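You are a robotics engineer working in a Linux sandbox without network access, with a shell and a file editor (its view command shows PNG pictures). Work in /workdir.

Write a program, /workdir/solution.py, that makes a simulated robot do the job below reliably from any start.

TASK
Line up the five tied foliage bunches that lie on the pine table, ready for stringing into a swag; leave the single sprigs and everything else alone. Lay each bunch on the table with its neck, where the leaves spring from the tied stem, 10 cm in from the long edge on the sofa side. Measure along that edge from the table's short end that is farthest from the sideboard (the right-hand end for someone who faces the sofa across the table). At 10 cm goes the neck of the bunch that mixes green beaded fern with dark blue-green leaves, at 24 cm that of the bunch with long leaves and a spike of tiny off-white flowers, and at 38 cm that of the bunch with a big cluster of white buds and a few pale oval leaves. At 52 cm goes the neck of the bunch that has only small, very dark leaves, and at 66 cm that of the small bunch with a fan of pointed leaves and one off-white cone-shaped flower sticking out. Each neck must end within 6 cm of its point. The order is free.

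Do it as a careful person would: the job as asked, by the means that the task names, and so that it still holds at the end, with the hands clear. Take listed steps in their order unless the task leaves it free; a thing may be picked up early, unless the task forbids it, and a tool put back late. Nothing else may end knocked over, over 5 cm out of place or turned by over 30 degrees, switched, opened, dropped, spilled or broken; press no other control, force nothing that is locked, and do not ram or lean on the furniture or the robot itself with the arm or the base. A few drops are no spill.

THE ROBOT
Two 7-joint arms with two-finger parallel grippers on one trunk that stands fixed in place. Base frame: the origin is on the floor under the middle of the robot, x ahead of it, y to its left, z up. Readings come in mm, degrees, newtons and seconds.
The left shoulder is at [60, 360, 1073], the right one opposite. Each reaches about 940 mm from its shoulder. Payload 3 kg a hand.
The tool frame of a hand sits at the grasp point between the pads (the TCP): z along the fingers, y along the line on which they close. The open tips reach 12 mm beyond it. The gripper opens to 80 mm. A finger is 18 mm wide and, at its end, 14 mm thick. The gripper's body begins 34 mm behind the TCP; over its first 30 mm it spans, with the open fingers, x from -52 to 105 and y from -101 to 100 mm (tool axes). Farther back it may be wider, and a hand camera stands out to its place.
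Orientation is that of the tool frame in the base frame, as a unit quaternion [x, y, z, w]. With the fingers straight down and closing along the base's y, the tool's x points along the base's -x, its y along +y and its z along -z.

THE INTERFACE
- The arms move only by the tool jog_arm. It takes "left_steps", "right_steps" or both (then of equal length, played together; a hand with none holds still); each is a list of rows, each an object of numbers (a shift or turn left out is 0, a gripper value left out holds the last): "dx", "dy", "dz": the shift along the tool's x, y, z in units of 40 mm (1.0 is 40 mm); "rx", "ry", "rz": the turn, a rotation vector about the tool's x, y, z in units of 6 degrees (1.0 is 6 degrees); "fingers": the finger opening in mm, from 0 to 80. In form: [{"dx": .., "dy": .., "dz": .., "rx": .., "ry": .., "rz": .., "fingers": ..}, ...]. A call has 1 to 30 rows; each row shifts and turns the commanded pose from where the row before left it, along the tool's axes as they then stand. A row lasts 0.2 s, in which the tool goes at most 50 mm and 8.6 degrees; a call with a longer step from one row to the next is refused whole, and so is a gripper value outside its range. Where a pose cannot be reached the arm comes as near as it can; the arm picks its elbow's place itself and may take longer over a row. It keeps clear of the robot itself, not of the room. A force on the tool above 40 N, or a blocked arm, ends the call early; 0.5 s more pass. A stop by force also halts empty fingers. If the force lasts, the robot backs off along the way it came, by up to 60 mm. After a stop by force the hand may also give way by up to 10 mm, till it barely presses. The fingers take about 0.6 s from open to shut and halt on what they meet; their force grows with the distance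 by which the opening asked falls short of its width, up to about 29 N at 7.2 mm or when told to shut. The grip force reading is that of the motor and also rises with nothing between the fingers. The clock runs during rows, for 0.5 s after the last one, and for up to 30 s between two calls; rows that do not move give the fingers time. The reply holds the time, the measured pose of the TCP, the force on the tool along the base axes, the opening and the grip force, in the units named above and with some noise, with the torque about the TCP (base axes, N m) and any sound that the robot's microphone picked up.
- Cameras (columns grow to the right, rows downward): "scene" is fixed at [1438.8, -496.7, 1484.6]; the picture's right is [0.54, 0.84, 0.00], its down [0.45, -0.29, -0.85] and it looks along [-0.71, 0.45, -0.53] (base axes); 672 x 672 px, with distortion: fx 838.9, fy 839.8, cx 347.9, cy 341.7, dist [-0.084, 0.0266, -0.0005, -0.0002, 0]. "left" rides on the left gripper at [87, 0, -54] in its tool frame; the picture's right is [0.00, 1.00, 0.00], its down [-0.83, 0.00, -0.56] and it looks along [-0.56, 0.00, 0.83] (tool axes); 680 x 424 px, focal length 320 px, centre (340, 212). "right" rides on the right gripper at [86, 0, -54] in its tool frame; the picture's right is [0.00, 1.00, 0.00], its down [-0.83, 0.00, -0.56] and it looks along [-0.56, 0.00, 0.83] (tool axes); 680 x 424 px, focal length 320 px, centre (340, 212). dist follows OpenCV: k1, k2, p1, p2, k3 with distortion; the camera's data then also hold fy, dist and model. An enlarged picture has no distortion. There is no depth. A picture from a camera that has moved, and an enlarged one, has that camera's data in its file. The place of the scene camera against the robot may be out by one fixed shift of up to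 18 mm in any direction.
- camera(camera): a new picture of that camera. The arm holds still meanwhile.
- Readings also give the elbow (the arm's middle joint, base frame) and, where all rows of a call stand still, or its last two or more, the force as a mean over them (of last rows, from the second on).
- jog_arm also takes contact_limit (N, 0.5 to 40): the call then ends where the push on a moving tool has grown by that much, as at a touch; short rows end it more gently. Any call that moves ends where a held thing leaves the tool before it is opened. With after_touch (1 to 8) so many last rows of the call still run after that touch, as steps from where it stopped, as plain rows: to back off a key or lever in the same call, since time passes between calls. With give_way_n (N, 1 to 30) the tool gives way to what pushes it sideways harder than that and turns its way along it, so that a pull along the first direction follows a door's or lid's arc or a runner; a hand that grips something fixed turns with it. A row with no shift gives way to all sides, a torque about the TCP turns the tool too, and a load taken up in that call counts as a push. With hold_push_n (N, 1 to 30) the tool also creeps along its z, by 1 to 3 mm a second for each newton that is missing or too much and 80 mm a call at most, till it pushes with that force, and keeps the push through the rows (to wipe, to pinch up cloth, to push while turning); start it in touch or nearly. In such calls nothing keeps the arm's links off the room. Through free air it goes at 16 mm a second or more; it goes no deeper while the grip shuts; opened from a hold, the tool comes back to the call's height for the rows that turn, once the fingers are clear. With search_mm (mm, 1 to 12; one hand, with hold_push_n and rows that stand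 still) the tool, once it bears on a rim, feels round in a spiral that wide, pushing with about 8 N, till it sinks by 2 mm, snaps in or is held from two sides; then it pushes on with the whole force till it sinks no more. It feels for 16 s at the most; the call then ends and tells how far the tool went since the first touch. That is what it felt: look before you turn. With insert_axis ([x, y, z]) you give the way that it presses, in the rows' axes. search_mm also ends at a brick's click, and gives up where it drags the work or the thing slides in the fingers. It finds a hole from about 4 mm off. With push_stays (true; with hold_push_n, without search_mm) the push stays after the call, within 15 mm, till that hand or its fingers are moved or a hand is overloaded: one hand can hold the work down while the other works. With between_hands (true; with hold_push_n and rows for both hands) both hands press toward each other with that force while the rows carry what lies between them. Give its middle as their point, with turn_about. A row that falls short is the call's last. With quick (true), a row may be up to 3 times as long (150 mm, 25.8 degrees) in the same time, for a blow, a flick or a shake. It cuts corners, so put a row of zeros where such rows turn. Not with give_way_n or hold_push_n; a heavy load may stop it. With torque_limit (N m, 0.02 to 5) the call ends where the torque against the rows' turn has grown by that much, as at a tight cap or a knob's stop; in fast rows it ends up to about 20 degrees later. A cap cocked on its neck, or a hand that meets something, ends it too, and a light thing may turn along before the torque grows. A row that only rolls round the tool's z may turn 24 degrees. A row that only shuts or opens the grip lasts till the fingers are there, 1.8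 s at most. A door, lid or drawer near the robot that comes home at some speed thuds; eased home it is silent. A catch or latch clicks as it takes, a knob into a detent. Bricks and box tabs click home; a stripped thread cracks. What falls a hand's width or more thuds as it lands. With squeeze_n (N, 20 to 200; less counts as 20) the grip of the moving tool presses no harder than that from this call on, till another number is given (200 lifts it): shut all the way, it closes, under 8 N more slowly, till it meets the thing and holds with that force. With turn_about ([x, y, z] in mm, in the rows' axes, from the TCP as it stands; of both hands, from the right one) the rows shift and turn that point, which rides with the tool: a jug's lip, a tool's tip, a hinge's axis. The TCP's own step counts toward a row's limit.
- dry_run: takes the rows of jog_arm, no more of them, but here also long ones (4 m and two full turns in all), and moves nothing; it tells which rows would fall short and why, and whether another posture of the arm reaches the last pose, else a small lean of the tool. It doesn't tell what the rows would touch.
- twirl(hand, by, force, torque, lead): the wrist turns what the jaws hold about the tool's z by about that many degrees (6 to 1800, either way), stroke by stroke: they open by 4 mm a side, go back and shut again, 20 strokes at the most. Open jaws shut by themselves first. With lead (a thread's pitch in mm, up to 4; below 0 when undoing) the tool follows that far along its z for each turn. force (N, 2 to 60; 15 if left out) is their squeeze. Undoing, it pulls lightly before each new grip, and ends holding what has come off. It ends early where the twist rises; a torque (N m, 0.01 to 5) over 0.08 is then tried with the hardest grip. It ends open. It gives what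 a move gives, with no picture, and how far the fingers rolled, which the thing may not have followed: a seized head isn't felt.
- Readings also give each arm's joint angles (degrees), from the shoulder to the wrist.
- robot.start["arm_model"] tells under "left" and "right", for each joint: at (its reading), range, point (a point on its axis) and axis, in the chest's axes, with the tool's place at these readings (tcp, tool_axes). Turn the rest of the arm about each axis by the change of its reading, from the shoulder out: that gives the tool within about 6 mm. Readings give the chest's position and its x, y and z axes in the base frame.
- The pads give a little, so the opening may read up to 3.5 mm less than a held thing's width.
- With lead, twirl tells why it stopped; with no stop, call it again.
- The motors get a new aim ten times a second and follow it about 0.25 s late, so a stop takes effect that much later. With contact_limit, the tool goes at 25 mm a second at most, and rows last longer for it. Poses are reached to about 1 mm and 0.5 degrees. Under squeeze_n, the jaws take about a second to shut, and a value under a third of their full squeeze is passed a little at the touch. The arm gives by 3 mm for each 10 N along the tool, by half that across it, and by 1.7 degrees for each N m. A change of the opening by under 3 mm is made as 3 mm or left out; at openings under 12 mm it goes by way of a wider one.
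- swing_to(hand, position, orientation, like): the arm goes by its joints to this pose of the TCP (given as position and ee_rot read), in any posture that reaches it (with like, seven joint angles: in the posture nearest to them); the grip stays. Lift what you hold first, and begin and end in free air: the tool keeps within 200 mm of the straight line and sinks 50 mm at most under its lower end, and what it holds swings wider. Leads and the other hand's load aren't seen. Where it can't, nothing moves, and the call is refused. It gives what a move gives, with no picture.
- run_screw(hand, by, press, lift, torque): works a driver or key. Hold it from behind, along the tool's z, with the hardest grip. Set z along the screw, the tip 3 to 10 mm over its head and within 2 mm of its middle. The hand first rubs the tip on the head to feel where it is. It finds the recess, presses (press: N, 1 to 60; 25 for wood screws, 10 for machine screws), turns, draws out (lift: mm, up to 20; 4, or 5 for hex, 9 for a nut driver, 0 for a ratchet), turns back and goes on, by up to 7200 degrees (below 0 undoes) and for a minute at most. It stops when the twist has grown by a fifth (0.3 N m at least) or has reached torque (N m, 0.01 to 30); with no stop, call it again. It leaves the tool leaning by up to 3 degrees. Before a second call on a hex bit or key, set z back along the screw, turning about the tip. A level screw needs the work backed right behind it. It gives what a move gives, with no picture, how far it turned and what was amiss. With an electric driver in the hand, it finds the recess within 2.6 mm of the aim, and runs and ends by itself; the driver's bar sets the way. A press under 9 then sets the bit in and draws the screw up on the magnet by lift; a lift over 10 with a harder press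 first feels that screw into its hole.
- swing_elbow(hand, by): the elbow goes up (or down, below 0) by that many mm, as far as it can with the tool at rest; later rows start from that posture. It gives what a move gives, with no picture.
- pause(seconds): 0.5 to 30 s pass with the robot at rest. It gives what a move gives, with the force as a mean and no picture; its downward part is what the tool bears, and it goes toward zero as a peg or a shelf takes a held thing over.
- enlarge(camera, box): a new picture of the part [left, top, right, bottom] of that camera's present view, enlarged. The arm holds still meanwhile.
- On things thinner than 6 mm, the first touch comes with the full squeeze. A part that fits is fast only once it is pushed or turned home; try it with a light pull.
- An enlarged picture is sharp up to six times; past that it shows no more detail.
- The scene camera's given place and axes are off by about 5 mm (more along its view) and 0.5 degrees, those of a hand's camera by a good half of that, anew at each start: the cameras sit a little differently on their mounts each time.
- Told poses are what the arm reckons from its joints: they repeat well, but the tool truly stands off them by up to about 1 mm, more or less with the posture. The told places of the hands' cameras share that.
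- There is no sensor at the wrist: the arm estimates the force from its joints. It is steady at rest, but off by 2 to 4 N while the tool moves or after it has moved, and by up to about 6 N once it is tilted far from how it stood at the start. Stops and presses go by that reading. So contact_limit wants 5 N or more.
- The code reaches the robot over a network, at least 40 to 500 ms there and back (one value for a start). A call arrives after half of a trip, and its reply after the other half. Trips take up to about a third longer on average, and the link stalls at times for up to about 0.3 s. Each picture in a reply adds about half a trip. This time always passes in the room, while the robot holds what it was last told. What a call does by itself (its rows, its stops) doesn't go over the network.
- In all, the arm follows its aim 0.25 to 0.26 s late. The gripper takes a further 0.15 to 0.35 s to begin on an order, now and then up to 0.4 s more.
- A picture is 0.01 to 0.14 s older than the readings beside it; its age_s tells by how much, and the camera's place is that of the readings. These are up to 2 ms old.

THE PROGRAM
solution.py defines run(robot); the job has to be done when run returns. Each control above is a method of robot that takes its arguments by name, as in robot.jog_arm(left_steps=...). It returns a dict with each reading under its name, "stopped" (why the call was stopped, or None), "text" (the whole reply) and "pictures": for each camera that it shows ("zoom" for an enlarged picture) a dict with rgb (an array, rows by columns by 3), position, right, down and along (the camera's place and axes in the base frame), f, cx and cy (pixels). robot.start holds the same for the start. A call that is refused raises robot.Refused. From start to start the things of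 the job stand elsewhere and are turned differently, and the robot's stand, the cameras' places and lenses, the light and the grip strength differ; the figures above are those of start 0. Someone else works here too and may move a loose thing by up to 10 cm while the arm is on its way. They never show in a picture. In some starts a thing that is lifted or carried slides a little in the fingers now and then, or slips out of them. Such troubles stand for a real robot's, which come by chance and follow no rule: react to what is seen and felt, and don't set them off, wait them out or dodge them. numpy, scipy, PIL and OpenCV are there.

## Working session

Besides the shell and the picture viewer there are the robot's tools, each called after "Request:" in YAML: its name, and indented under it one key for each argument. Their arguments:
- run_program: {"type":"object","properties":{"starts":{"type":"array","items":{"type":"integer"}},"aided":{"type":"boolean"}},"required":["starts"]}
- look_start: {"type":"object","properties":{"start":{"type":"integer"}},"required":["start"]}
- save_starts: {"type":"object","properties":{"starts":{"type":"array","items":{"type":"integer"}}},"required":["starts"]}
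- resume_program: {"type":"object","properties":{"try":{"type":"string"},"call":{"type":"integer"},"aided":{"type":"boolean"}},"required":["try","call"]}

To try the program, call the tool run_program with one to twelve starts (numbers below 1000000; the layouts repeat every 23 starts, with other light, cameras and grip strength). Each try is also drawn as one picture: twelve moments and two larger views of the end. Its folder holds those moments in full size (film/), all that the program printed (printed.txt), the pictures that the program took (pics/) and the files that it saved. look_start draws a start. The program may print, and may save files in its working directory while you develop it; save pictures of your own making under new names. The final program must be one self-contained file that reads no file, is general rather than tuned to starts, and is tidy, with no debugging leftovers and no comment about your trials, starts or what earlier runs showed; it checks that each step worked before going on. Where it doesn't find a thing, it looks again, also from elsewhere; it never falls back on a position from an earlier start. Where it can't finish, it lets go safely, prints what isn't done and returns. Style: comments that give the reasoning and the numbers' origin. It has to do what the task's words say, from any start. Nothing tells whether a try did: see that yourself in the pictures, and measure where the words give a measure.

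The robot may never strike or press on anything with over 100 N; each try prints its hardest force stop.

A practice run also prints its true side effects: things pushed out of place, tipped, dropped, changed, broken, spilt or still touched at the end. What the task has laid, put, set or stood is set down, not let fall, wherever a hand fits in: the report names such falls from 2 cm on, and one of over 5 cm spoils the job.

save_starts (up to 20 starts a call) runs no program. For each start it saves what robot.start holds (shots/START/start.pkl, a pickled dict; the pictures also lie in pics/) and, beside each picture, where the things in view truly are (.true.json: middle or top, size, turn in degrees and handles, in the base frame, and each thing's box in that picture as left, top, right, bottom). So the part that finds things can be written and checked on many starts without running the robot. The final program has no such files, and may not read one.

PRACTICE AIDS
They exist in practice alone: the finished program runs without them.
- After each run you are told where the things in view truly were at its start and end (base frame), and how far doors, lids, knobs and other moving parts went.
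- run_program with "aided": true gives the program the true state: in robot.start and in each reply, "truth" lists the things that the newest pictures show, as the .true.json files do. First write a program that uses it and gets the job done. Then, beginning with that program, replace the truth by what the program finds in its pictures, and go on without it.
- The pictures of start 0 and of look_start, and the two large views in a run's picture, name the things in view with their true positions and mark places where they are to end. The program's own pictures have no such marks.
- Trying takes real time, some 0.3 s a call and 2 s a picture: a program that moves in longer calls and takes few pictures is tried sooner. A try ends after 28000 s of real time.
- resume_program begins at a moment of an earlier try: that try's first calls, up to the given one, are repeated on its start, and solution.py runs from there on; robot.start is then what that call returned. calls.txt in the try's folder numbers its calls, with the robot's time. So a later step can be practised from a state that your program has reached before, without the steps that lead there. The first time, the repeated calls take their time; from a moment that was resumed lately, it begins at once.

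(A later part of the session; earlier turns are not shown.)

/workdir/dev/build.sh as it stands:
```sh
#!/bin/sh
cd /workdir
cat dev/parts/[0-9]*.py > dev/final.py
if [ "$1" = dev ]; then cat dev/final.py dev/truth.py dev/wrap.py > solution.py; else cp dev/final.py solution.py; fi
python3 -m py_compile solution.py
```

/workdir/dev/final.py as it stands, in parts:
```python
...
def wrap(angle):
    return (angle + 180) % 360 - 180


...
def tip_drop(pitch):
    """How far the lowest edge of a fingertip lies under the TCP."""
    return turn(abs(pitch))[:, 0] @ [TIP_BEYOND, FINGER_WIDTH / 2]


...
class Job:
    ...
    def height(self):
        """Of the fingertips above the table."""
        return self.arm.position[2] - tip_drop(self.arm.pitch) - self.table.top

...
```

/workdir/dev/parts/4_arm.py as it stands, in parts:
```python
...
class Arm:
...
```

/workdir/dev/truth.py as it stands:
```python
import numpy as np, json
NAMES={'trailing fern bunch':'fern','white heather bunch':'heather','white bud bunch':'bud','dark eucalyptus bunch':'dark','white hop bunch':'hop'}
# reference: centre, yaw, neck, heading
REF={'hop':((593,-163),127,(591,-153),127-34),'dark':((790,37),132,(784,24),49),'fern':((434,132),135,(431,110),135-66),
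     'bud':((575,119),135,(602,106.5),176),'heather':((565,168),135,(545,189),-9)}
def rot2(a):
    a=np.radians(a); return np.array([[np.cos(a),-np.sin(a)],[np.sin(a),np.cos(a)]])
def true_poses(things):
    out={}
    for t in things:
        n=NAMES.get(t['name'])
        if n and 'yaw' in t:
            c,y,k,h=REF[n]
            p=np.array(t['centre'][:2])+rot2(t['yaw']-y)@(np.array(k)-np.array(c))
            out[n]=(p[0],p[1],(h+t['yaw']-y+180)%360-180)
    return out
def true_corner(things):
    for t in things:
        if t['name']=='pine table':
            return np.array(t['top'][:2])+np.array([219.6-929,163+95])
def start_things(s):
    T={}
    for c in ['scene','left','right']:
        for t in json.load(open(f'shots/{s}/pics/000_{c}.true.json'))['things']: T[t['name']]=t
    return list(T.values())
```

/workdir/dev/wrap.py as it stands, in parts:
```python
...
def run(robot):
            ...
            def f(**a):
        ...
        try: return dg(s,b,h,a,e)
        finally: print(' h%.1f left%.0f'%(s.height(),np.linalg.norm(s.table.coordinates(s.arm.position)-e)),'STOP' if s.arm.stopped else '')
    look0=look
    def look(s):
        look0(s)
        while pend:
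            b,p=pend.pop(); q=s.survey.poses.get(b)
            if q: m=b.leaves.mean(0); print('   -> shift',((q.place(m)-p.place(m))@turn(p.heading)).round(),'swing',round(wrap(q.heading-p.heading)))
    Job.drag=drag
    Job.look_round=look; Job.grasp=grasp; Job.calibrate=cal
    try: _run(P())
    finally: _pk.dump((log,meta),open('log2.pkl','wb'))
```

View /workdir/dev/a.png

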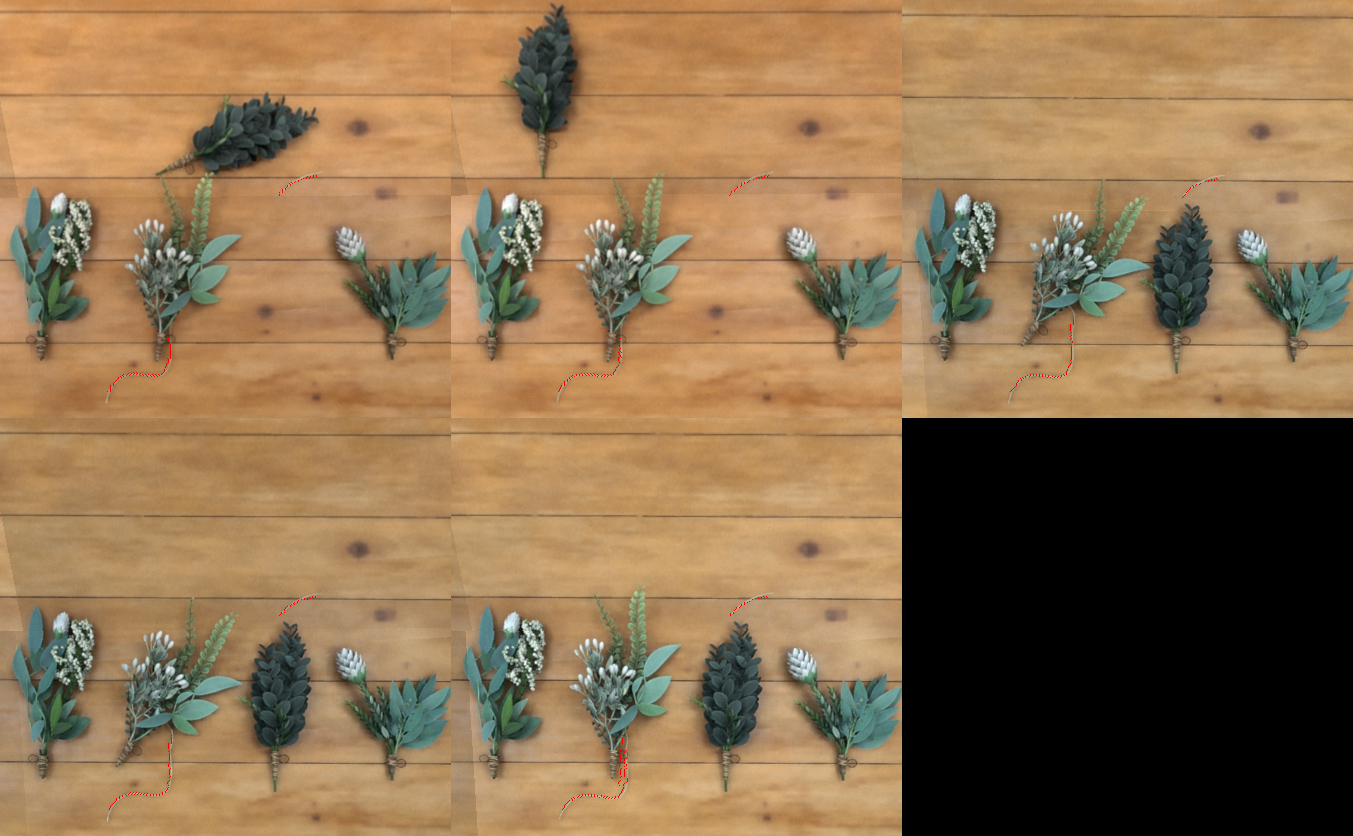

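```bash
cd /workdir && python3 - <<'EOF'
s=open('dev/wrap.py').read()
s=s.replace("    Job.drag=drag\n","""    Job.drag=drag
    mv=Arm.move; cur={}
    def carry(s,b,h,t):
        cur.update(j=s,b=b); cur['o']=[]
        try: return cy(s,b,h,t)
        finally: print('   tilt/foot',*cur['o']); cur.clear()
    def move(a,*p,**k):
        mv(a,*p,**k)
        if cur and cur['j'].holding:
            r=robot.camera(camera=a.side)
            for t in r.get('truth',()):
                if NAMES.get(t['name'])==NM[cur['b']]: cur['o'].append('%s/%.0f(h%.0f f%.0f)'%(t.get('tilt'),t['foot_top_z'][0]-720,cur['j'].height(),r.get(a.side+'_finger_force',-1)))
    Job.carry=carry; Arm.move=move
""")
open('dev/wrap.py','w').write(s)
EOF
sh dev/build.sh dev
```

```text
(no output)
```

Request:
run_program:
  starts: [2004,2002]
  aided: true

```text
start 2004: the program ran to its end; ended at 345 s after 219 calls; force stops 0; side effects: none; picture: runs/036_start2004/film.png
truly, at the start (base frame, mm): white hop bunch middle [687.0, -202.0, 725.0], turned 170.0 degrees; pine table top [1000.0, -165.0, 720.0], turned 135.0 degrees; dark eucalyptus bunch middle [875.0, 52.0, 734.0], turned 76.0 degrees; white bud bunch middle [645.0, 49.0, 729.0], turned 135.0 degrees; trailing fern bunch middle [504.0, 62.0, 724.0], turned 135.0 degrees; white heather bunch middle [636.0, 97.0, 727.0], turned 135.0 degrees; dark eucalyptus spray of the trailing fern bunch middle [510.0, 137.0, 732.0], turned to 1.3 degrees (shut 0.0, open 30.0); bead fern spray of the trailing fern bunch middle [545.0, 130.0, 728.0], turned to -0.4 degrees (shut 0.0, open 30.0); main spray of the trailing fern bunch middle [564.0, 140.0, 724.0], turned to 1.3 degrees (shut 0.0, open 30.0);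 main spray of the white bud bunch middle [553.0, 65.0, 731.0], turned to 3.7 degrees (shut 0.0, open 30.0); sage leaf spray of the white bud bunch middle [610.0, 80.0, 736.0], turned to 0.4 degrees (shut 0.0, open 30.0); white hop spray of the white hop bunch middle [603.0, -168.0, 732.0], turned to -0.6 degrees (shut 0.0, open 30.0); white bud spray of the white bud bunch middle [599.0, 32.0, 738.0], turned to -4.8 degrees (shut 0.0, open 30.0); leaf rosette of the white heather bunch middle [649.0, 89.0, 730.0], turned to -0.8 degrees (shut 0.0, open 30.0); willow leaf spray of the white hop bunch middle [661.0, -149.0, 730.0], turned to -0.4 degrees (shut 0.0, open 30.0); main spray of the white hop bunch middle [668.0, -150.0, 725.0], turned to 0.5 degrees (shut 0.0, open 30.0)
truly, at the end (base frame, mm): white hop bunch middle [825.0, -323.0, 725.0], turned 80.0 degrees; pine table top [1000.0, -165.0, 720.0], turned 135.0 degrees; dark eucalyptus bunch middle [739.0, -202.0, 734.0], turned 124.0 degrees; white bud bunch middle [661.0, -99.0, 727.0], turned 8.0 degrees; trailing fern bunch middle [444.0, 104.0, 724.0], turned 119.0 degrees; white heather bunch middle [564.0, -14.0, 727.0], turned -173.0 degrees; white bud spray of the white bud bunch middle [677.0, -53.0, 740.0], turned to -4.8 degrees (shut 0.0, open 30.0); sage leaf spray of the white bud bunch middle [708.0, -90.0, 733.0], turned to -0.7 degrees (shut 0.0, open 30.0); main spray of the white bud bunch middle [729.0, -35.0, 731.0], turned to 1.5 degrees (shut 0.0, open 30.0); short piece of twine middle [619.0, -112.0, 721.0]; leaf rosette of the white heather bunch middle [578.0, -9.0, 730.0], turned to -1.2 degrees (shut 0.0, open 30.0); main spray of the white heather bunch middle [650.0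, 29.0, 729.0], turned to -0.3 degrees (shut 0.0, open 30.0); willow leaf spray of the white heather bunch middle [617.0, 52.0, 728.0], turned to -0.2 degrees (shut 0.0, open 30.0); dark eucalyptus spray of the dark eucalyptus bunch middle [778.0, -177.0, 736.0], turned to -2.0 degrees (shut 0.0, open 30.0); main spray of the dark eucalyptus bunch middle [803.0, -157.0, 729.0], turned to -0.0 degrees (shut 0.0, open 30.0); twine offcut middle [887.0, -102.0, 721.0]
truly, parts that move: dark eucalyptus spray of the trailing fern bunch turns from 0 (shut) to 30 (open) degrees: 1.3 at the start, -0.3 to 1.8 on the way, 1.2 at the end; bead fern spray of the trailing fern bunch turns from 0 (shut) to 30 (open) degrees: -0.4 at the start, -1.9 to 1.1 on the way, -0.4 at the end; main spray of the trailing fern bunch turns from 0 (shut) to 30 (open) degrees: 1.3 at the start, -2.3 to 4 on the way, 1.2 at the end; main spray of the white bud bunch turns from 0 (shut) to 30 (open) degrees: 3.7 at the start, -0.9 to 3.7 on the way, 1.5 at the end; sage leaf spray of the white bud bunch turns from 0 (shut) to 30 (open) degrees: 0.4 at the start, -0.7 to 1.1 on the way, -0.7 at the end; white hop spray of the white hop bunch turns from 0 (shut) to 30 (open) degrees: -0.6 at the start, -2.3 to -0.6 on the way, -1.4 at the end; white bud spray of the white bud bunch turns from 0 (shut) to 30 (open) degrees: -4.8 at the start, -4.8 to -3.6 on the way, -4.8 at the end; leaf rosette of the white heather bunch turns from 0 (shut) to 30 (open) degrees: -0.8 at the start, -2.3 to -0.8 on the way, -1.2 at the end
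   cal right [2.7 4. ] 707.5 719.6 [296.  84.] -45.3
Carry: cone flower bunch, right arm
   fit 0.84 (1.4 -2.6 0) (2.0 1.4 -2) f0 p0 h0.9 w5.0
   tilt/foot 0/44(h45 f-1) 1/43(h45 f-1)
Sweep: white bud bunch, right arm
Carry: white bud bunch, right arm
   fit 0.65 (-4.4 3.9 0) (2.4 -0.6 -3M) f0 p0 h-0.1 w4.3
   tilt/foot 26/29(h45 f-1) 26/29(h46 f-1)
Carry: fern bunch, right arm
   fit 0.75 (-3.7 -6.0 -1) (0.4 -1.8 1) f0 p0 h0.5 w4.7
   tilt/foot 13/25(h45 f-1) 13/24(h45 f-1)
Carry: flower spike bunch, right arm
   fit 0.72 (1.1 0.6 -1) (1.4 -1.1 1) f0 p0 h1.0 w9.6
   tilt/foot 1/43(h45 f-1) 1/43(h44 f-1)
   cal left [ 1.6 -1.6] 719.6 720.2 [296.  84.] -45.3
Carry: dark leaf bunch, left arm
   fit 0.77 (-5.0 0.6 -2) (-0.6 -0.3 3) f180 p18 h0.0 w5.9
   tilt/foot 7/32(h46 f-1) 8/30(h44 f-1)
Carry: dark leaf bunch, right arm
   fit 0.58 (-2.6 1.5 0) (1.1 -1.9 2) f0 p0 h1.1 w5.9
   tilt/foot 0/43(h45 f-1) 0/43(h45 f-1)
Done: the neck of the fern bunch is 6 mm from its point
Done: the neck of the flower spike bunch is 2 mm from its point
Done: the neck of the white bud bunch is 4 mm from its point
Done: the neck of the dark leaf bunch is 5 mm from its point
Done: the neck of the cone flower bunch is 10 mm from its point

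start 2002: the program ran to its end; ended at 369 s after 228 calls; force stops 0; side effects: none; picture: runs/036_start2002/film.png
truly, at the start (base frame, mm): white hop bunch middle [584.0, -146.0, 725.0], turned 163.0 degrees; pine table top [964.0, -130.0, 720.0], turned 135.0 degrees; dark eucalyptus bunch middle [794.0, 43.0, 734.0], turned 60.0 degrees; white bud bunch middle [610.0, 84.0, 729.0], turned 135.0 degrees; trailing fern bunch middle [469.0, 97.0, 724.0], turned 135.0 degrees; white heather bunch middle [601.0, 133.0, 727.0], turned 135.0 degrees; dark eucalyptus spray of the trailing fern bunch middle [474.0, 173.0, 732.0], turned to 1.3 degrees (shut 0.0, open 30.0); bead fern spray of the trailing fern bunch middle [509.0, 165.0, 728.0], turned to -0.4 degrees (shut 0.0, open 30.0); main spray of the trailing fern bunch middle [528.0, 175.0, 724.0], turned to 1.3 degrees (shut 0.0, open 30.0); sage leaf spray of the white bud bunch middle [574.0, 116.0, 736.0], turned to 0.4 degrees (shut 0.0, open 30.0); main spray of the white bud bunch middle [518.0, 100.0, 731.0], turned to 3.7 degrees (shut 0.0, open 30.0); white hop spray of the white hop bunch middle [505.0, -101.0, 732.0], turned to -0.5 degrees (shut 0.0, open 30.0); white bud spray of the white bud bunch middle [563.0, 67.0, 738.0], turned to -4.8 degrees (shut 0.0, open 30.0); willow leaf spray of the white hop bunch middle [564.0, -90.0, 730.0], turned to -0.3 degrees (shut 0.0, open 30.0); leaf rosette of the white heather bunch middle [614.0, 124.0, 730.0], turned to -0.8 degrees (shut 0.0, open 30.0); main spray of the white hop bunch middle [571.0, -91.0, 725.0], turned to 0.6 degrees (shut 0.0, open 30.0)
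truly, at the end (base frame, mm): white hop bunch middle [789.0, -285.0, 725.0], turned 82.0 degrees; pine table top [964.0, -130.0, 720.0], turned 135.0 degrees; dark eucalyptus bunch middle [703.0, -163.0, 734.0], turned 126.0 degrees; white bud bunch middle [602.0, -88.0, 727.0], turned 3.0 degrees; trailing fern bunch middle [407.0, 141.0, 724.0], turned 119.0 degrees; white heather bunch middle [527.0, 24.0, 727.0], turned -171.0 degrees; white bud spray of the white bud bunch middle [622.0, -44.0, 740.0], turned to -4.4 degrees (shut 0.0, open 30.0); sage leaf spray of the white bud bunch middle [650.0, -85.0, 733.0], turned to -0.9 degrees (shut 0.0, open 30.0); main spray of the white bud bunch middle [676.0, -31.0, 731.0], turned to 1.0 degrees (shut 0.0, open 30.0); short piece of twine middle [583.0, -77.0, 721.0]; leaf rosette of the white heather bunch middle [541.0, 30.0, 730.0], turned to -1.2 degrees (shut 0.0, open 30.0); main spray of the white heather bunch middle [611.0, 70.0, 729.0], turned to -0.3 degrees (shut 0.0, open 30.0); willow leaf spray of the white heather bunch middle [578.0, 92.0, 728.0], turned to -0.2 degrees (shut 0.0, open 30.0); dark eucalyptus spray of the dark eucalyptus bunch middle [740.0, -138.0, 736.0], turned to -2.0 degrees (shut 0.0, open 30.0); main spray of the dark eucalyptus bunch middle [765.0, -117.0, 729.0], turned to -0.0 degrees (shut 0.0, open 30.0); twine offcut middle [851.0, -67.0, 721.0]
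truly, parts that move: dark eucalyptus spray of the trailing fern bunch turns from 0 (shut) to 30 (open) degrees: 1.3 at the start, -2 to 1.5 on the way, 1.3 at the end; bead fern spray of the trailing fern bunch turns from 0 (shut) to 30 (open) degrees: -0.4 at the start, -2.9 to 0.4 on the way, -0.4 at the end; main spray of the trailing fern bunch turns from 0 (shut) to 30 (open) degrees: 1.3 at the start, -5.2 to 2.7 on the way, 1.3 at the end; sage leaf spray of the white bud bunch turns from 0 (shut) to 30 (open) degrees: 0.4 at the start, -0.9 to 1.1 on the way, -0.9 at the end; main spray of the white bud bunch turns from 0 (shut) to 30 (open) degrees: 3.7 at the start, -0.9 to 3.7 on the way, 1 at the end; white hop spray of the white hop bunch turns from 0 (shut) to 30 (open) degrees: -0.5 at the start, -2.3 to -0.5 on the way, -1.2 at the end; white bud spray of the white bud bunch turns from 0 (shut) to 30 (open) degrees: -4.8 at the start, -4.8 to -3.6 on the way, -4.4 at the end; willow leaf spray of the white hop bunch turns from 0 (shut) to 30 (open) degrees: -0.3 at the start, -2.1 to -0.3 on the way, -0.3 at the end
   cal right [0.5 1.3] 715.3 720.1 [257. 118.] -44.8
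Carry: cone flower bunch, right arm
   fit 0.91 (-1.3 -1.1 0) (0.9 -2.4 -3) f0 p0 h1.1 w4.8
   tilt/foot 0/44(h45 f-1) 0/46(h47 f-1)
Sweep: white bud bunch, right arm
Carry: white bud bunch, right arm
   fit 0.81 (-3.3 -0.2 0) (-2.2 -2.6 -2) f0 p6 h0.5 w4.0
   tilt/foot 27/29(h46 f-1) 27/27(h44 f-1)
Carry: fern bunch, right arm
   fit 0.88 (-0.4 -1.8 0) (0.7 -1.8 2) f0 p0 h1.6 w4.4
   tilt/foot 10/26(h45 f-1) 11/26(h45 f-1)
Carry: flower spike bunch, right arm
   fit 0.85 (1.3 1.5 -1) (0.8 -1.0 1) f0 p0 h0.7 w9.0
   tilt/foot 1/44(h45 f-1) 0/45(h46 f-1)
   cal left [ 1.4 -1.2] 720.1 720.6 [258. 118.] -44.8
Sweep: dark leaf bunch, left arm
Carry: dark leaf bunch, left arm
   fit 0.83 (-2.5 -1.5 0) (1.4 0.1 3) f180 p0 h1.1 w5.8
   tilt/foot 1/43(h44 f-1) 1/43(h45 f-1)
Carry: dark leaf bunch, right arm
   fit 0.76 (-1.8 2.3 0) (0.5 -1.8 2) f0 p0 h0.4 w5.6
   tilt/foot 1/44(h45 f-1) 1/43(h44 f-1)
Done: the neck of the fern bunch is 2 mm from its point
Done: the neck of the flower spike bunch is 2 mm from its point
Done: the neck of the white bud bunch is 29 mm from its point
Done: the neck of the dark leaf bunch is 2 mm from its point
Done: the neck of the cone flower bunch is 5 mm from its point
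```

```bash
cd /workdir && cat > dev/probe.py <<'EOF'
import numpy as np
from scipy.spatial.transform import Rotation
def run(robot):
    for side in ('left','right'):
        r=robot.camera(camera=side); s=robot.start
        ax=Rotation.from_quat(s[side+'_ee_rot']).as_matrix()
        print(side,s[side+'_position'],'pitch %.0f'%np.degrees(np.arctan2(ax[2,0],-ax[2,2])),s[side+'_grip_width'],s[side+'_finger_force'])
        for t in r['truth']:
            if t['name'].endswith('dark eucalyptus bunch') or t['name'] in('twine offcut','white bud bunch') or 'white bud spray' in t['name']: print('  ',t['name'][:22],t['centre'],t.get('tilt'),t.get('foot_top_z'))
    r=robot.enlarge(camera='scene',box=[330,250,600,520])
EOF
cp dev/probe.py solution.py
```

```text
(no output)
```

Request:
resume_program:
  try: "035_start2004"
  call: 166
  aided: true

```text
start 2004: the program ran to its end; ended at 274 s after 3 calls; force stops 0; side effects: bunch dark is still touched; picture: runs/037_start2004/film.png
truly, at the start (base frame, mm): white hop bunch middle [687.0, -202.0, 725.0], turned 170.0 degrees; pine table top [1000.0, -165.0, 720.0], turned 135.0 degrees; dark eucalyptus bunch middle [875.0, 52.0, 734.0], turned 76.0 degrees; white bud bunch middle [645.0, 49.0, 729.0], turned 135.0 degrees; trailing fern bunch middle [504.0, 62.0, 724.0], turned 135.0 degrees; white heather bunch middle [636.0, 97.0, 727.0], turned 135.0 degrees; dark eucalyptus spray of the trailing fern bunch middle [510.0, 137.0, 732.0], turned to 1.3 degrees (shut 0.0, open 30.0); bead fern spray of the trailing fern bunch middle [545.0, 130.0, 728.0], turned to -0.4 degrees (shut 0.0, open 30.0); main spray of the trailing fern bunch middle [564.0, 140.0, 724.0], turned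 to 1.3 degrees (shut 0.0, open 30.0); main spray of the white bud bunch middle [553.0, 65.0, 731.0], turned to 3.7 degrees (shut 0.0, open 30.0); sage leaf spray of the white bud bunch middle [610.0, 80.0, 736.0], turned to 0.4 degrees (shut 0.0, open 30.0); white hop spray of the white hop bunch middle [603.0, -168.0, 732.0], turned to -0.6 degrees (shut 0.0, open 30.0); white bud spray of the white bud bunch middle [599.0, 32.0, 738.0], turned to -4.8 degrees (shut 0.0, open 30.0); leaf rosette of the white heather bunch middle [649.0, 89.0, 730.0], turned to -0.8 degrees (shut 0.0, open 30.0); willow leaf spray of the white hop bunch middle [661.0, -149.0, 730.0], turned to -0.4 degrees (shut 0.0, open 30.0); main spray of the white hop bunch middle [668.0, -150.0, 725.0], turned to 0.5 degrees (shut 0.0, open 30.0)
truly, at the end (base frame, mm): white hop bunch middle [825.0, -322.0, 725.0], turned 80.0 degrees; dark eucalyptus bunch middle [876.0, 55.0, 765.0], turned 79.0 degrees; white bud bunch middle [662.0, -100.0, 727.0], turned 8.0 degrees; trailing fern bunch middle [444.0, 105.0, 724.0], turned 119.0 degrees; white heather bunch middle [564.0, -10.0, 727.0], turned -169.0 degrees; dark eucalyptus spray of the dark eucalyptus bunch middle [919.0, 45.0, 755.0], turned to -2.1 degrees (shut 0.0, open 30.0); main spray of the dark eucalyptus bunch middle [949.0, 42.0, 740.0], turned to -0.0 degrees (shut 0.0, open 30.0); main spray of the white bud bunch middle [731.0, -37.0, 731.0], turned to 1.5 degrees (shut 0.0, open 30.0); twine offcut middle [887.0, -102.0, 721.0]; white bud spray of the white bud bunch middle [678.0, -54.0, 740.0], turned to -4.7 degrees (shut 0.0, open 30.0); main spray of the white heather bunch middle [647.0, 38.0, 729.0], turned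 to -0.3 degrees (shut 0.0, open 30.0); sage leaf spray of the white bud bunch middle [709.0, -92.0, 733.0], turned to -0.6 degrees (shut 0.0, open 30.0); willow leaf spray of the white heather bunch middle [612.0, 59.0, 728.0], turned to -0.2 degrees (shut 0.0, open 30.0); leaf rosette of the white heather bunch middle [578.0, -4.0, 730.0], turned to -1.1 degrees (shut 0.0, open 30.0); short piece of twine middle [619.0, -112.0, 721.0]; white hop spray of the white hop bunch middle [860.0, -238.0, 732.0], turned to -1.3 degrees (shut 0.0, open 30.0)
truly, parts that move: dark eucalyptus spray of the trailing fern bunch turns from 0 (shut) to 30 (open) degrees: 1.3 at the start, -0.1 to 1.3 on the way, 1.2 at the end; bead fern spray of the trailing fern bunch turns from 0 (shut) to 30 (open) degrees: -0.4 at the start, -1.9 to -0 on the way, -0.4 at the end; main spray of the trailing fern bunch turns from 0 (shut) to 30 (open) degrees: 1.3 at the start, -2.6 to 2 on the way, 1.2 at the end; main spray of the white bud bunch turns from 0 (shut) to 30 (open) degrees: 3.7 at the start, -0.9 to 3.7 on the way, 1.5 at the end; sage leaf spray of the white bud bunch turns from 0 (shut) to 30 (open) degrees: 0.4 at the start, -0.6 to 1.1 on the way, -0.6 at the end; white hop spray of the white hop bunch turns from 0 (shut) to 30 (open) degrees: -0.6 at the start, -2.3 to -0.6 on the way, -1.3 at the end; white bud spray of the white bud bunch turns from 0 (shut) to 30 (open) degrees: -4.8 at the start, -4.8 to -3.6 on the way, -4.7 at the end; leaf rosette of the white heather bunch turns from 0 (shut) to 30 (open) degrees: -0.8 at the start, -2.2 to -0.8 on the way, -1.1 at the end
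left [833.3, 51.4, 778.7] pitch 18 5.0 24.7
   dark eucalyptus bunch [876.0, 55.0, 765.0] 15 [735.0, 794.0]
   white bud bunch [662.0, -100.0, 727.0] 3 [715.0, 739.0]
   dark eucalyptus spray  [919.0, 45.0, 755.0] None None
   main spray of the dark [949.0, 42.0, 740.0] None None
   twine offcut [887.0, -102.0, 721.0] None None
   white bud spray of the [678.0, -54.0, 740.0] None None
right [380.9, -559.3, 1049.1] pitch -0 80.0 0.2
   dark eucalyptus bunch [876.0, 55.0, 765.0] 15 [735.0, 794.0]
   white bud bunch [662.0, -100.0, 727.0] 3 [715.0, 739.0]
   dark eucalyptus spray  [919.0, 45.0, 755.0] None None
   main spray of the dark [949.0, 42.0, 740.0] None None
   twine offcut [887.0, -102.0, 721.0] None None
   white bud spray of the [678.0, -54.0, 740.0] None None
```

```bash
cd /workdir; awk '{printf "%s:%s:%s ", $1,$2,substr($4,1,3)}' runs/035_start2002/calls.txt | tr ' ' '\n' | sed -n 170,205p | tr '\n' ' '
```

```text
170:284.3:jog 171:286.4:jog 172:286.6:enl 173:286.8:enl 174:288.3:jog 175:288.4:enl 176:288.6:enl 177:292.1:jog 178:295.7:jog 179:296.5:jog 180:299.3:jog 181:300.2:jog 182:302.6:jog 183:303.4:jog 184:304.6:jog 185:304.8:cam 186:306.6:jog 187:307.4:jog 188:313.1:jog 189:313.9:jog 190:315.1:jog 191:316.4:jog 192:318.0:jog 193:320.8:jog 194:323.6:jog 195:324.7:jog 196:325.7:jog 197:326.9:jog 198:328.1:jog 199:330.4:jog 200:330.5:enl 201:330.7:enl 202:332.2:jog 203:332.4:enl 204:332.6:enl 205:336.2:jog 
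```

Request:
resume_program:
  try: "035_start2002"
  call: 192
  aided: true

```text
start 2002: the program ran to its end; ended at 319 s after 3 calls; force stops 0; side effects: bunch dark is still touched; picture: runs/038_start2002/film.png
truly, at the start (base frame, mm): white hop bunch middle [584.0, -146.0, 725.0], turned 163.0 degrees; pine table top [964.0, -130.0, 720.0], turned 135.0 degrees; dark eucalyptus bunch middle [794.0, 43.0, 734.0], turned 60.0 degrees; white bud bunch middle [610.0, 84.0, 729.0], turned 135.0 degrees; trailing fern bunch middle [469.0, 97.0, 724.0], turned 135.0 degrees; white heather bunch middle [601.0, 133.0, 727.0], turned 135.0 degrees; dark eucalyptus spray of the trailing fern bunch middle [474.0, 173.0, 732.0], turned to 1.3 degrees (shut 0.0, open 30.0); bead fern spray of the trailing fern bunch middle [509.0, 165.0, 728.0], turned to -0.4 degrees (shut 0.0, open 30.0); main spray of the trailing fern bunch middle [528.0, 175.0, 724.0], turned to 1.3 degrees (shut 0.0, open 30.0); sage leaf spray of the white bud bunch middle [574.0, 116.0, 736.0], turned to 0.4 degrees (shut 0.0, open 30.0); main spray of the white bud bunch middle [518.0, 100.0, 731.0], turned to 3.7 degrees (shut 0.0, open 30.0); white hop spray of the white hop bunch middle [505.0, -101.0, 732.0], turned to -0.5 degrees (shut 0.0, open 30.0); white bud spray of the white bud bunch middle [563.0, 67.0, 738.0], turned to -4.8 degrees (shut 0.0, open 30.0); willow leaf spray of the white hop bunch middle [564.0, -90.0, 730.0], turned to -0.3 degrees (shut 0.0, open 30.0); leaf rosette of the white heather bunch middle [614.0, 124.0, 730.0], turned to -0.8 degrees (shut 0.0, open 30.0); main spray of the white hop bunch middle [571.0, -91.0,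 725.0], turned to 0.6 degrees (shut 0.0, open 30.0)
truly, at the end (base frame, mm): white hop bunch middle [791.0, -283.0, 725.0], turned 83.0 degrees; pine table top [964.0, -130.0, 720.0], turned 135.0 degrees; dark eucalyptus bunch middle [718.0, 161.0, 777.0], turned 124.0 degrees; white bud bunch middle [629.0, -66.0, 727.0], turned -1.0 degrees; trailing fern bunch middle [407.0, 141.0, 724.0], turned 119.0 degrees; white heather bunch middle [527.0, 27.0, 727.0], turned -168.0 degrees; dark eucalyptus spray of the dark eucalyptus bunch middle [756.0, 186.0, 778.0], turned to -3.2 degrees (shut 0.0, open 30.0); main spray of the white heather bunch middle [609.0, 77.0, 729.0], turned to -0.3 degrees (shut 0.0, open 30.0); main spray of the dark eucalyptus bunch middle [782.0, 206.0, 772.0], turned to -0.4 degrees (shut 0.0, open 30.0); willow leaf spray of the white heather bunch middle [575.0, 97.0, 728.0], turned to -0.2 degrees (shut 0.0, open 30.0); main spray of the white bud bunch middle [706.0, -14.0, 731.0], turned to 1.3 degrees (shut 0.0, open 30.0); white bud spray of the white bud bunch middle [652.0, -23.0, 740.0], turned to -4.8 degrees (shut 0.0, open 30.0); leaf rosette of the white heather bunch middle [541.0, 33.0, 730.0], turned to -1.1 degrees (shut 0.0, open 30.0); sage leaf spray of the white bud bunch middle [677.0, -65.0, 733.0], turned to -0.6 degrees (shut 0.0, open 30.0); main spray of the trailing fern bunch middle [485.0, 200.0, 724.0], turned to 1.3 degrees (shut 0.0, open 30.0); short piece of twine middle [583.0, -77.0, 721.0]
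truly, parts that move: dark eucalyptus spray of the trailing fern bunch turns from 0 (shut) to 30 (open) degrees: 1.3 at the start, -2.8 to 1.6 on the way, 1.3 at the end; bead fern spray of the trailing fern bunch turns from 0 (shut) to 30 (open) degrees: -0.4 at the start, -2.9 to 0.7 on the way, -0.4 at the end; main spray of the trailing fern bunch turns from 0 (shut) to 30 (open) degrees: 1.3 at the start, -5 to 3.2 on the way, 1.3 at the end; sage leaf spray of the white bud bunch turns from 0 (shut) to 30 (open) degrees: 0.4 at the start, -0.8 to 1.2 on the way, -0.6 at the end; main spray of the white bud bunch turns from 0 (shut) to 30 (open) degrees: 3.7 at the start, -1 to 3.7 on the way, 1.3 at the end; white hop spray of the white hop bunch turns from 0 (shut) to 30 (open) degrees: -0.5 at the start, -2.3 to -0.5 on the way, -1 at the end; white bud spray of the white bud bunch turns from 0 (shut) to 30 (open) degrees: -4.8 at the start, -4.8 to -3.7 on the way, -4.8 at the end; willow leaf spray of the white hop bunch turns from 0 (shut) to 30 (open) degrees: -0.3 at the start, -2.1 to -0.3 on the way, -0.4 at the end
left [380.6, 560.5, 1050.1] pitch 0 80.0 0.0
   dark eucalyptus bunch [718.0, 161.0, 777.0] 0 [763.0, 791.0]
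   white bud bunch [629.0, -66.0, 727.0] 3 [715.0, 739.0]
   dark eucalyptus spray  [756.0, 186.0, 778.0] None None
   main spray of the dark [782.0, 206.0, 772.0] None None
   white bud spray of the [652.0, -23.0, 740.0] None None
right [690.9, 129.0, 777.9] pitch -6 5.6 31.4
   dark eucalyptus bunch [718.0, 161.0, 777.0] 0 [763.0, 791.0]
   white bud bunch [629.0, -66.0, 727.0] 3 [715.0, 739.0]
   dark eucalyptus spray  [756.0, 186.0, 778.0] None None
   main spray of the dark [782.0, 206.0, 772.0] None None
   white bud spray of the [652.0, -23.0, 740.0] None None
```

```bash
cd /workdir && cat dev/final.py > solution.py && cat >> solution.py <<'EOF'

def run(robot):
    arm=Arm(robot,'right'); a=arm.position.copy(); b=np.array([674,-188,0.]); ends=[a,b]
    def show(tag):
        r=robot.camera(camera='scene'); r2=robot.camera(camera='right')
        print(tag,[(t['name'][6:15],t['centre'],t.get('yaw')) for t in r['truth']+r2['truth'] if t['name']=='white bud bunch' or 'white bud spray' in t['name']][:2])
    for i,h in enumerate((65,58,52,49,45,45,42,38)):
        z=720+h+tip_drop(arm.pitch)
        arm.move(np.append(arm.position[:2],z),step=9)
        arm.move(np.append(ends[(i+1)%2][:2],z),step=30); show(h)
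EOF
```

```text
(no output)
```

Request:
resume_program:
  try: "035_start2002"
  call: 192
  aided: true

```text
start 2002: the program ran to its end; ended at 352 s after 33 calls; force stops 0; side effects: bunch dark is still touched; picture: runs/039_start2002/film.png
truly, at the start (base frame, mm): white hop bunch middle [584.0, -146.0, 725.0], turned 163.0 degrees; pine table top [964.0, -130.0, 720.0], turned 135.0 degrees; dark eucalyptus bunch middle [794.0, 43.0, 734.0], turned 60.0 degrees; white bud bunch middle [610.0, 84.0, 729.0], turned 135.0 degrees; trailing fern bunch middle [469.0, 97.0, 724.0], turned 135.0 degrees; white heather bunch middle [601.0, 133.0, 727.0], turned 135.0 degrees; dark eucalyptus spray of the trailing fern bunch middle [474.0, 173.0, 732.0], turned to 1.3 degrees (shut 0.0, open 30.0); bead fern spray of the trailing fern bunch middle [509.0, 165.0, 728.0], turned to -0.4 degrees (shut 0.0, open 30.0); main spray of the trailing fern bunch middle [528.0, 175.0, 724.0], turned to 1.3 degrees (shut 0.0, open 30.0); sage leaf spray of the white bud bunch middle [574.0, 116.0, 736.0], turned to 0.4 degrees (shut 0.0, open 30.0); main spray of the white bud bunch middle [518.0, 100.0, 731.0], turned to 3.7 degrees (shut 0.0, open 30.0); white hop spray of the white hop bunch middle [505.0, -101.0, 732.0], turned to -0.5 degrees (shut 0.0, open 30.0); white bud spray of the white bud bunch middle [563.0, 67.0, 738.0], turned to -4.8 degrees (shut 0.0, open 30.0); willow leaf spray of the white hop bunch middle [564.0, -90.0, 730.0], turned to -0.3 degrees (shut 0.0, open 30.0); leaf rosette of the white heather bunch middle [614.0, 124.0, 730.0], turned to -0.8 degrees (shut 0.0, open 30.0); main spray of the white hop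 bunch middle [571.0, -91.0, 725.0], turned to 0.6 degrees (shut 0.0, open 30.0)
truly, at the end (base frame, mm): white hop bunch middle [791.0, -283.0, 725.0], turned 83.0 degrees; pine table top [964.0, -130.0, 720.0], turned 135.0 degrees; dark eucalyptus bunch middle [720.0, 166.0, 768.0], turned 124.0 degrees; white bud bunch middle [644.0, -73.0, 728.0], turned 22.0 degrees; trailing fern bunch middle [407.0, 141.0, 724.0], turned 119.0 degrees; white heather bunch middle [527.0, 27.0, 727.0], turned -168.0 degrees; dark eucalyptus spray of the dark eucalyptus bunch middle [758.0, 190.0, 763.0], turned to -3.3 degrees (shut 0.0, open 30.0); main spray of the white heather bunch middle [609.0, 77.0, 729.0], turned to -0.3 degrees (shut 0.0, open 30.0); main spray of the dark eucalyptus bunch middle [783.0, 210.0, 754.0], turned to -0.6 degrees (shut 0.0, open 30.0); willow leaf spray of the white heather bunch middle [575.0, 97.0, 728.0], turned to -0.2 degrees (shut 0.0, open 30.0); main spray of the white bud bunch middle [694.0, 5.0, 730.0], turned to 1.4 degrees (shut 0.0, open 30.0); white bud spray of the white bud bunch middle [647.0, -24.0, 740.0], turned to -4.5 degrees (shut 0.0, open 30.0); leaf rosette of the white heather bunch middle [541.0, 33.0, 730.0], turned to -1.1 degrees (shut 0.0, open 30.0); sage leaf spray of the white bud bunch middle [688.0, -54.0, 734.0], turned to -0.9 degrees (shut 0.0, open 30.0); main spray of the trailing fern bunch middle [485.0, 200.0, 724.0], turned to 1.3 degrees (shut 0.0, open 30.0); bead fern spray of the trailing fern bunch middle [464.0, 195.0, 728.0], turned to -0.4 degrees (shut 0.0, open 30.0)
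truly, parts that move: dark eucalyptus spray of the trailing fern bunch turns from 0 (shut) to 30 (open) degrees: 1.3 at the start, 1.3 to 1.3 on the way, 1.3 at the end; bead fern spray of the trailing fern bunch turns from 0 (shut) to 30 (open) degrees: -0.4 at the start, -0.4 to -0.4 on the way, -0.4 at the end; main spray of the trailing fern bunch turns from 0 (shut) to 30 (open) degrees: 1.3 at the start, 1.3 to 1.3 on the way, 1.3 at the end; sage leaf spray of the white bud bunch turns from 0 (shut) to 30 (open) degrees: 0.4 at the start, -0.9 to 0.4 on the way, -0.9 at the end; main spray of the white bud bunch turns from 0 (shut) to 30 (open) degrees: 3.7 at the start, 1.1 to 3.7 on the way, 1.4 at the end; white hop spray of the white hop bunch turns from 0 (shut) to 30 (open) degrees: -0.5 at the start, -1 to -0.5 on the way, -1 at the end; white bud spray of the white bud bunch turns from 0 (shut) to 30 (open) degrees: -4.8 at the start, -4.8 to -4.5 on the way, -4.5 at the end; willow leaf spray of the white hop bunch turns from 0 (shut) to 30 (open) degrees: -0.3 at the start, -0.4 to -0.3 on the way, -0.4 at the end
65 [('bud bunch', [629.0, -66.0, 727.0], -1.0), ('bud spray', [652.0, -23.0, 740.0], None)]
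58 [('bud bunch', [629.0, -66.0, 727.0], -1.0), ('bud spray', [652.0, -23.0, 740.0], None)]
52 [('bud bunch', [629.0, -66.0, 727.0], -1.0), ('bud spray', [652.0, -23.0, 740.0], None)]
49 [('bud bunch', [629.0, -66.0, 727.0], -1.0), ('bud spray', [652.0, -23.0, 740.0], None)]
45 [('bud bunch', [629.0, -66.0, 727.0], -1.0), ('bud spray', [652.0, -23.0, 740.0], None)]
45 [('bud bunch', [629.0, -66.0, 727.0], -1.0), ('bud spray', [652.0, -23.0, 740.0], None)]
42 [('bud bunch', [629.0, -66.0, 727.0], -1.0), ('bud spray', [652.0, -23.0, 740.0], None)]
38 [('bud bunch', [644.0, -73.0, 728.0], 22.0), ('bud spray', [647.0, -24.0, 740.0], None)]
```

```bash
cd /workdir && cat dev/build.sh && sh dev/build.sh && cmp solution.py dev/good_034.py; wc -l dev/parts/*.py solution.py
```

```text
#!/bin/sh
cd /workdir
cat dev/parts/[0-9]*.py > dev/final.py
if [ "$1" = dev ]; then cat dev/final.py dev/truth.py dev/wrap.py > solution.py; else cp dev/final.py solution.py; fi
python3 -m py_compile solution.py
   167 dev/parts/1_head.py
   137 dev/parts/2_bunches.py
   265 dev/parts/3_vision.py
   157 dev/parts/4_arm.py
   260 dev/parts/5_plan.py
   269 dev/parts/6_job.py
  1255 solution.py
  2510 total
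```

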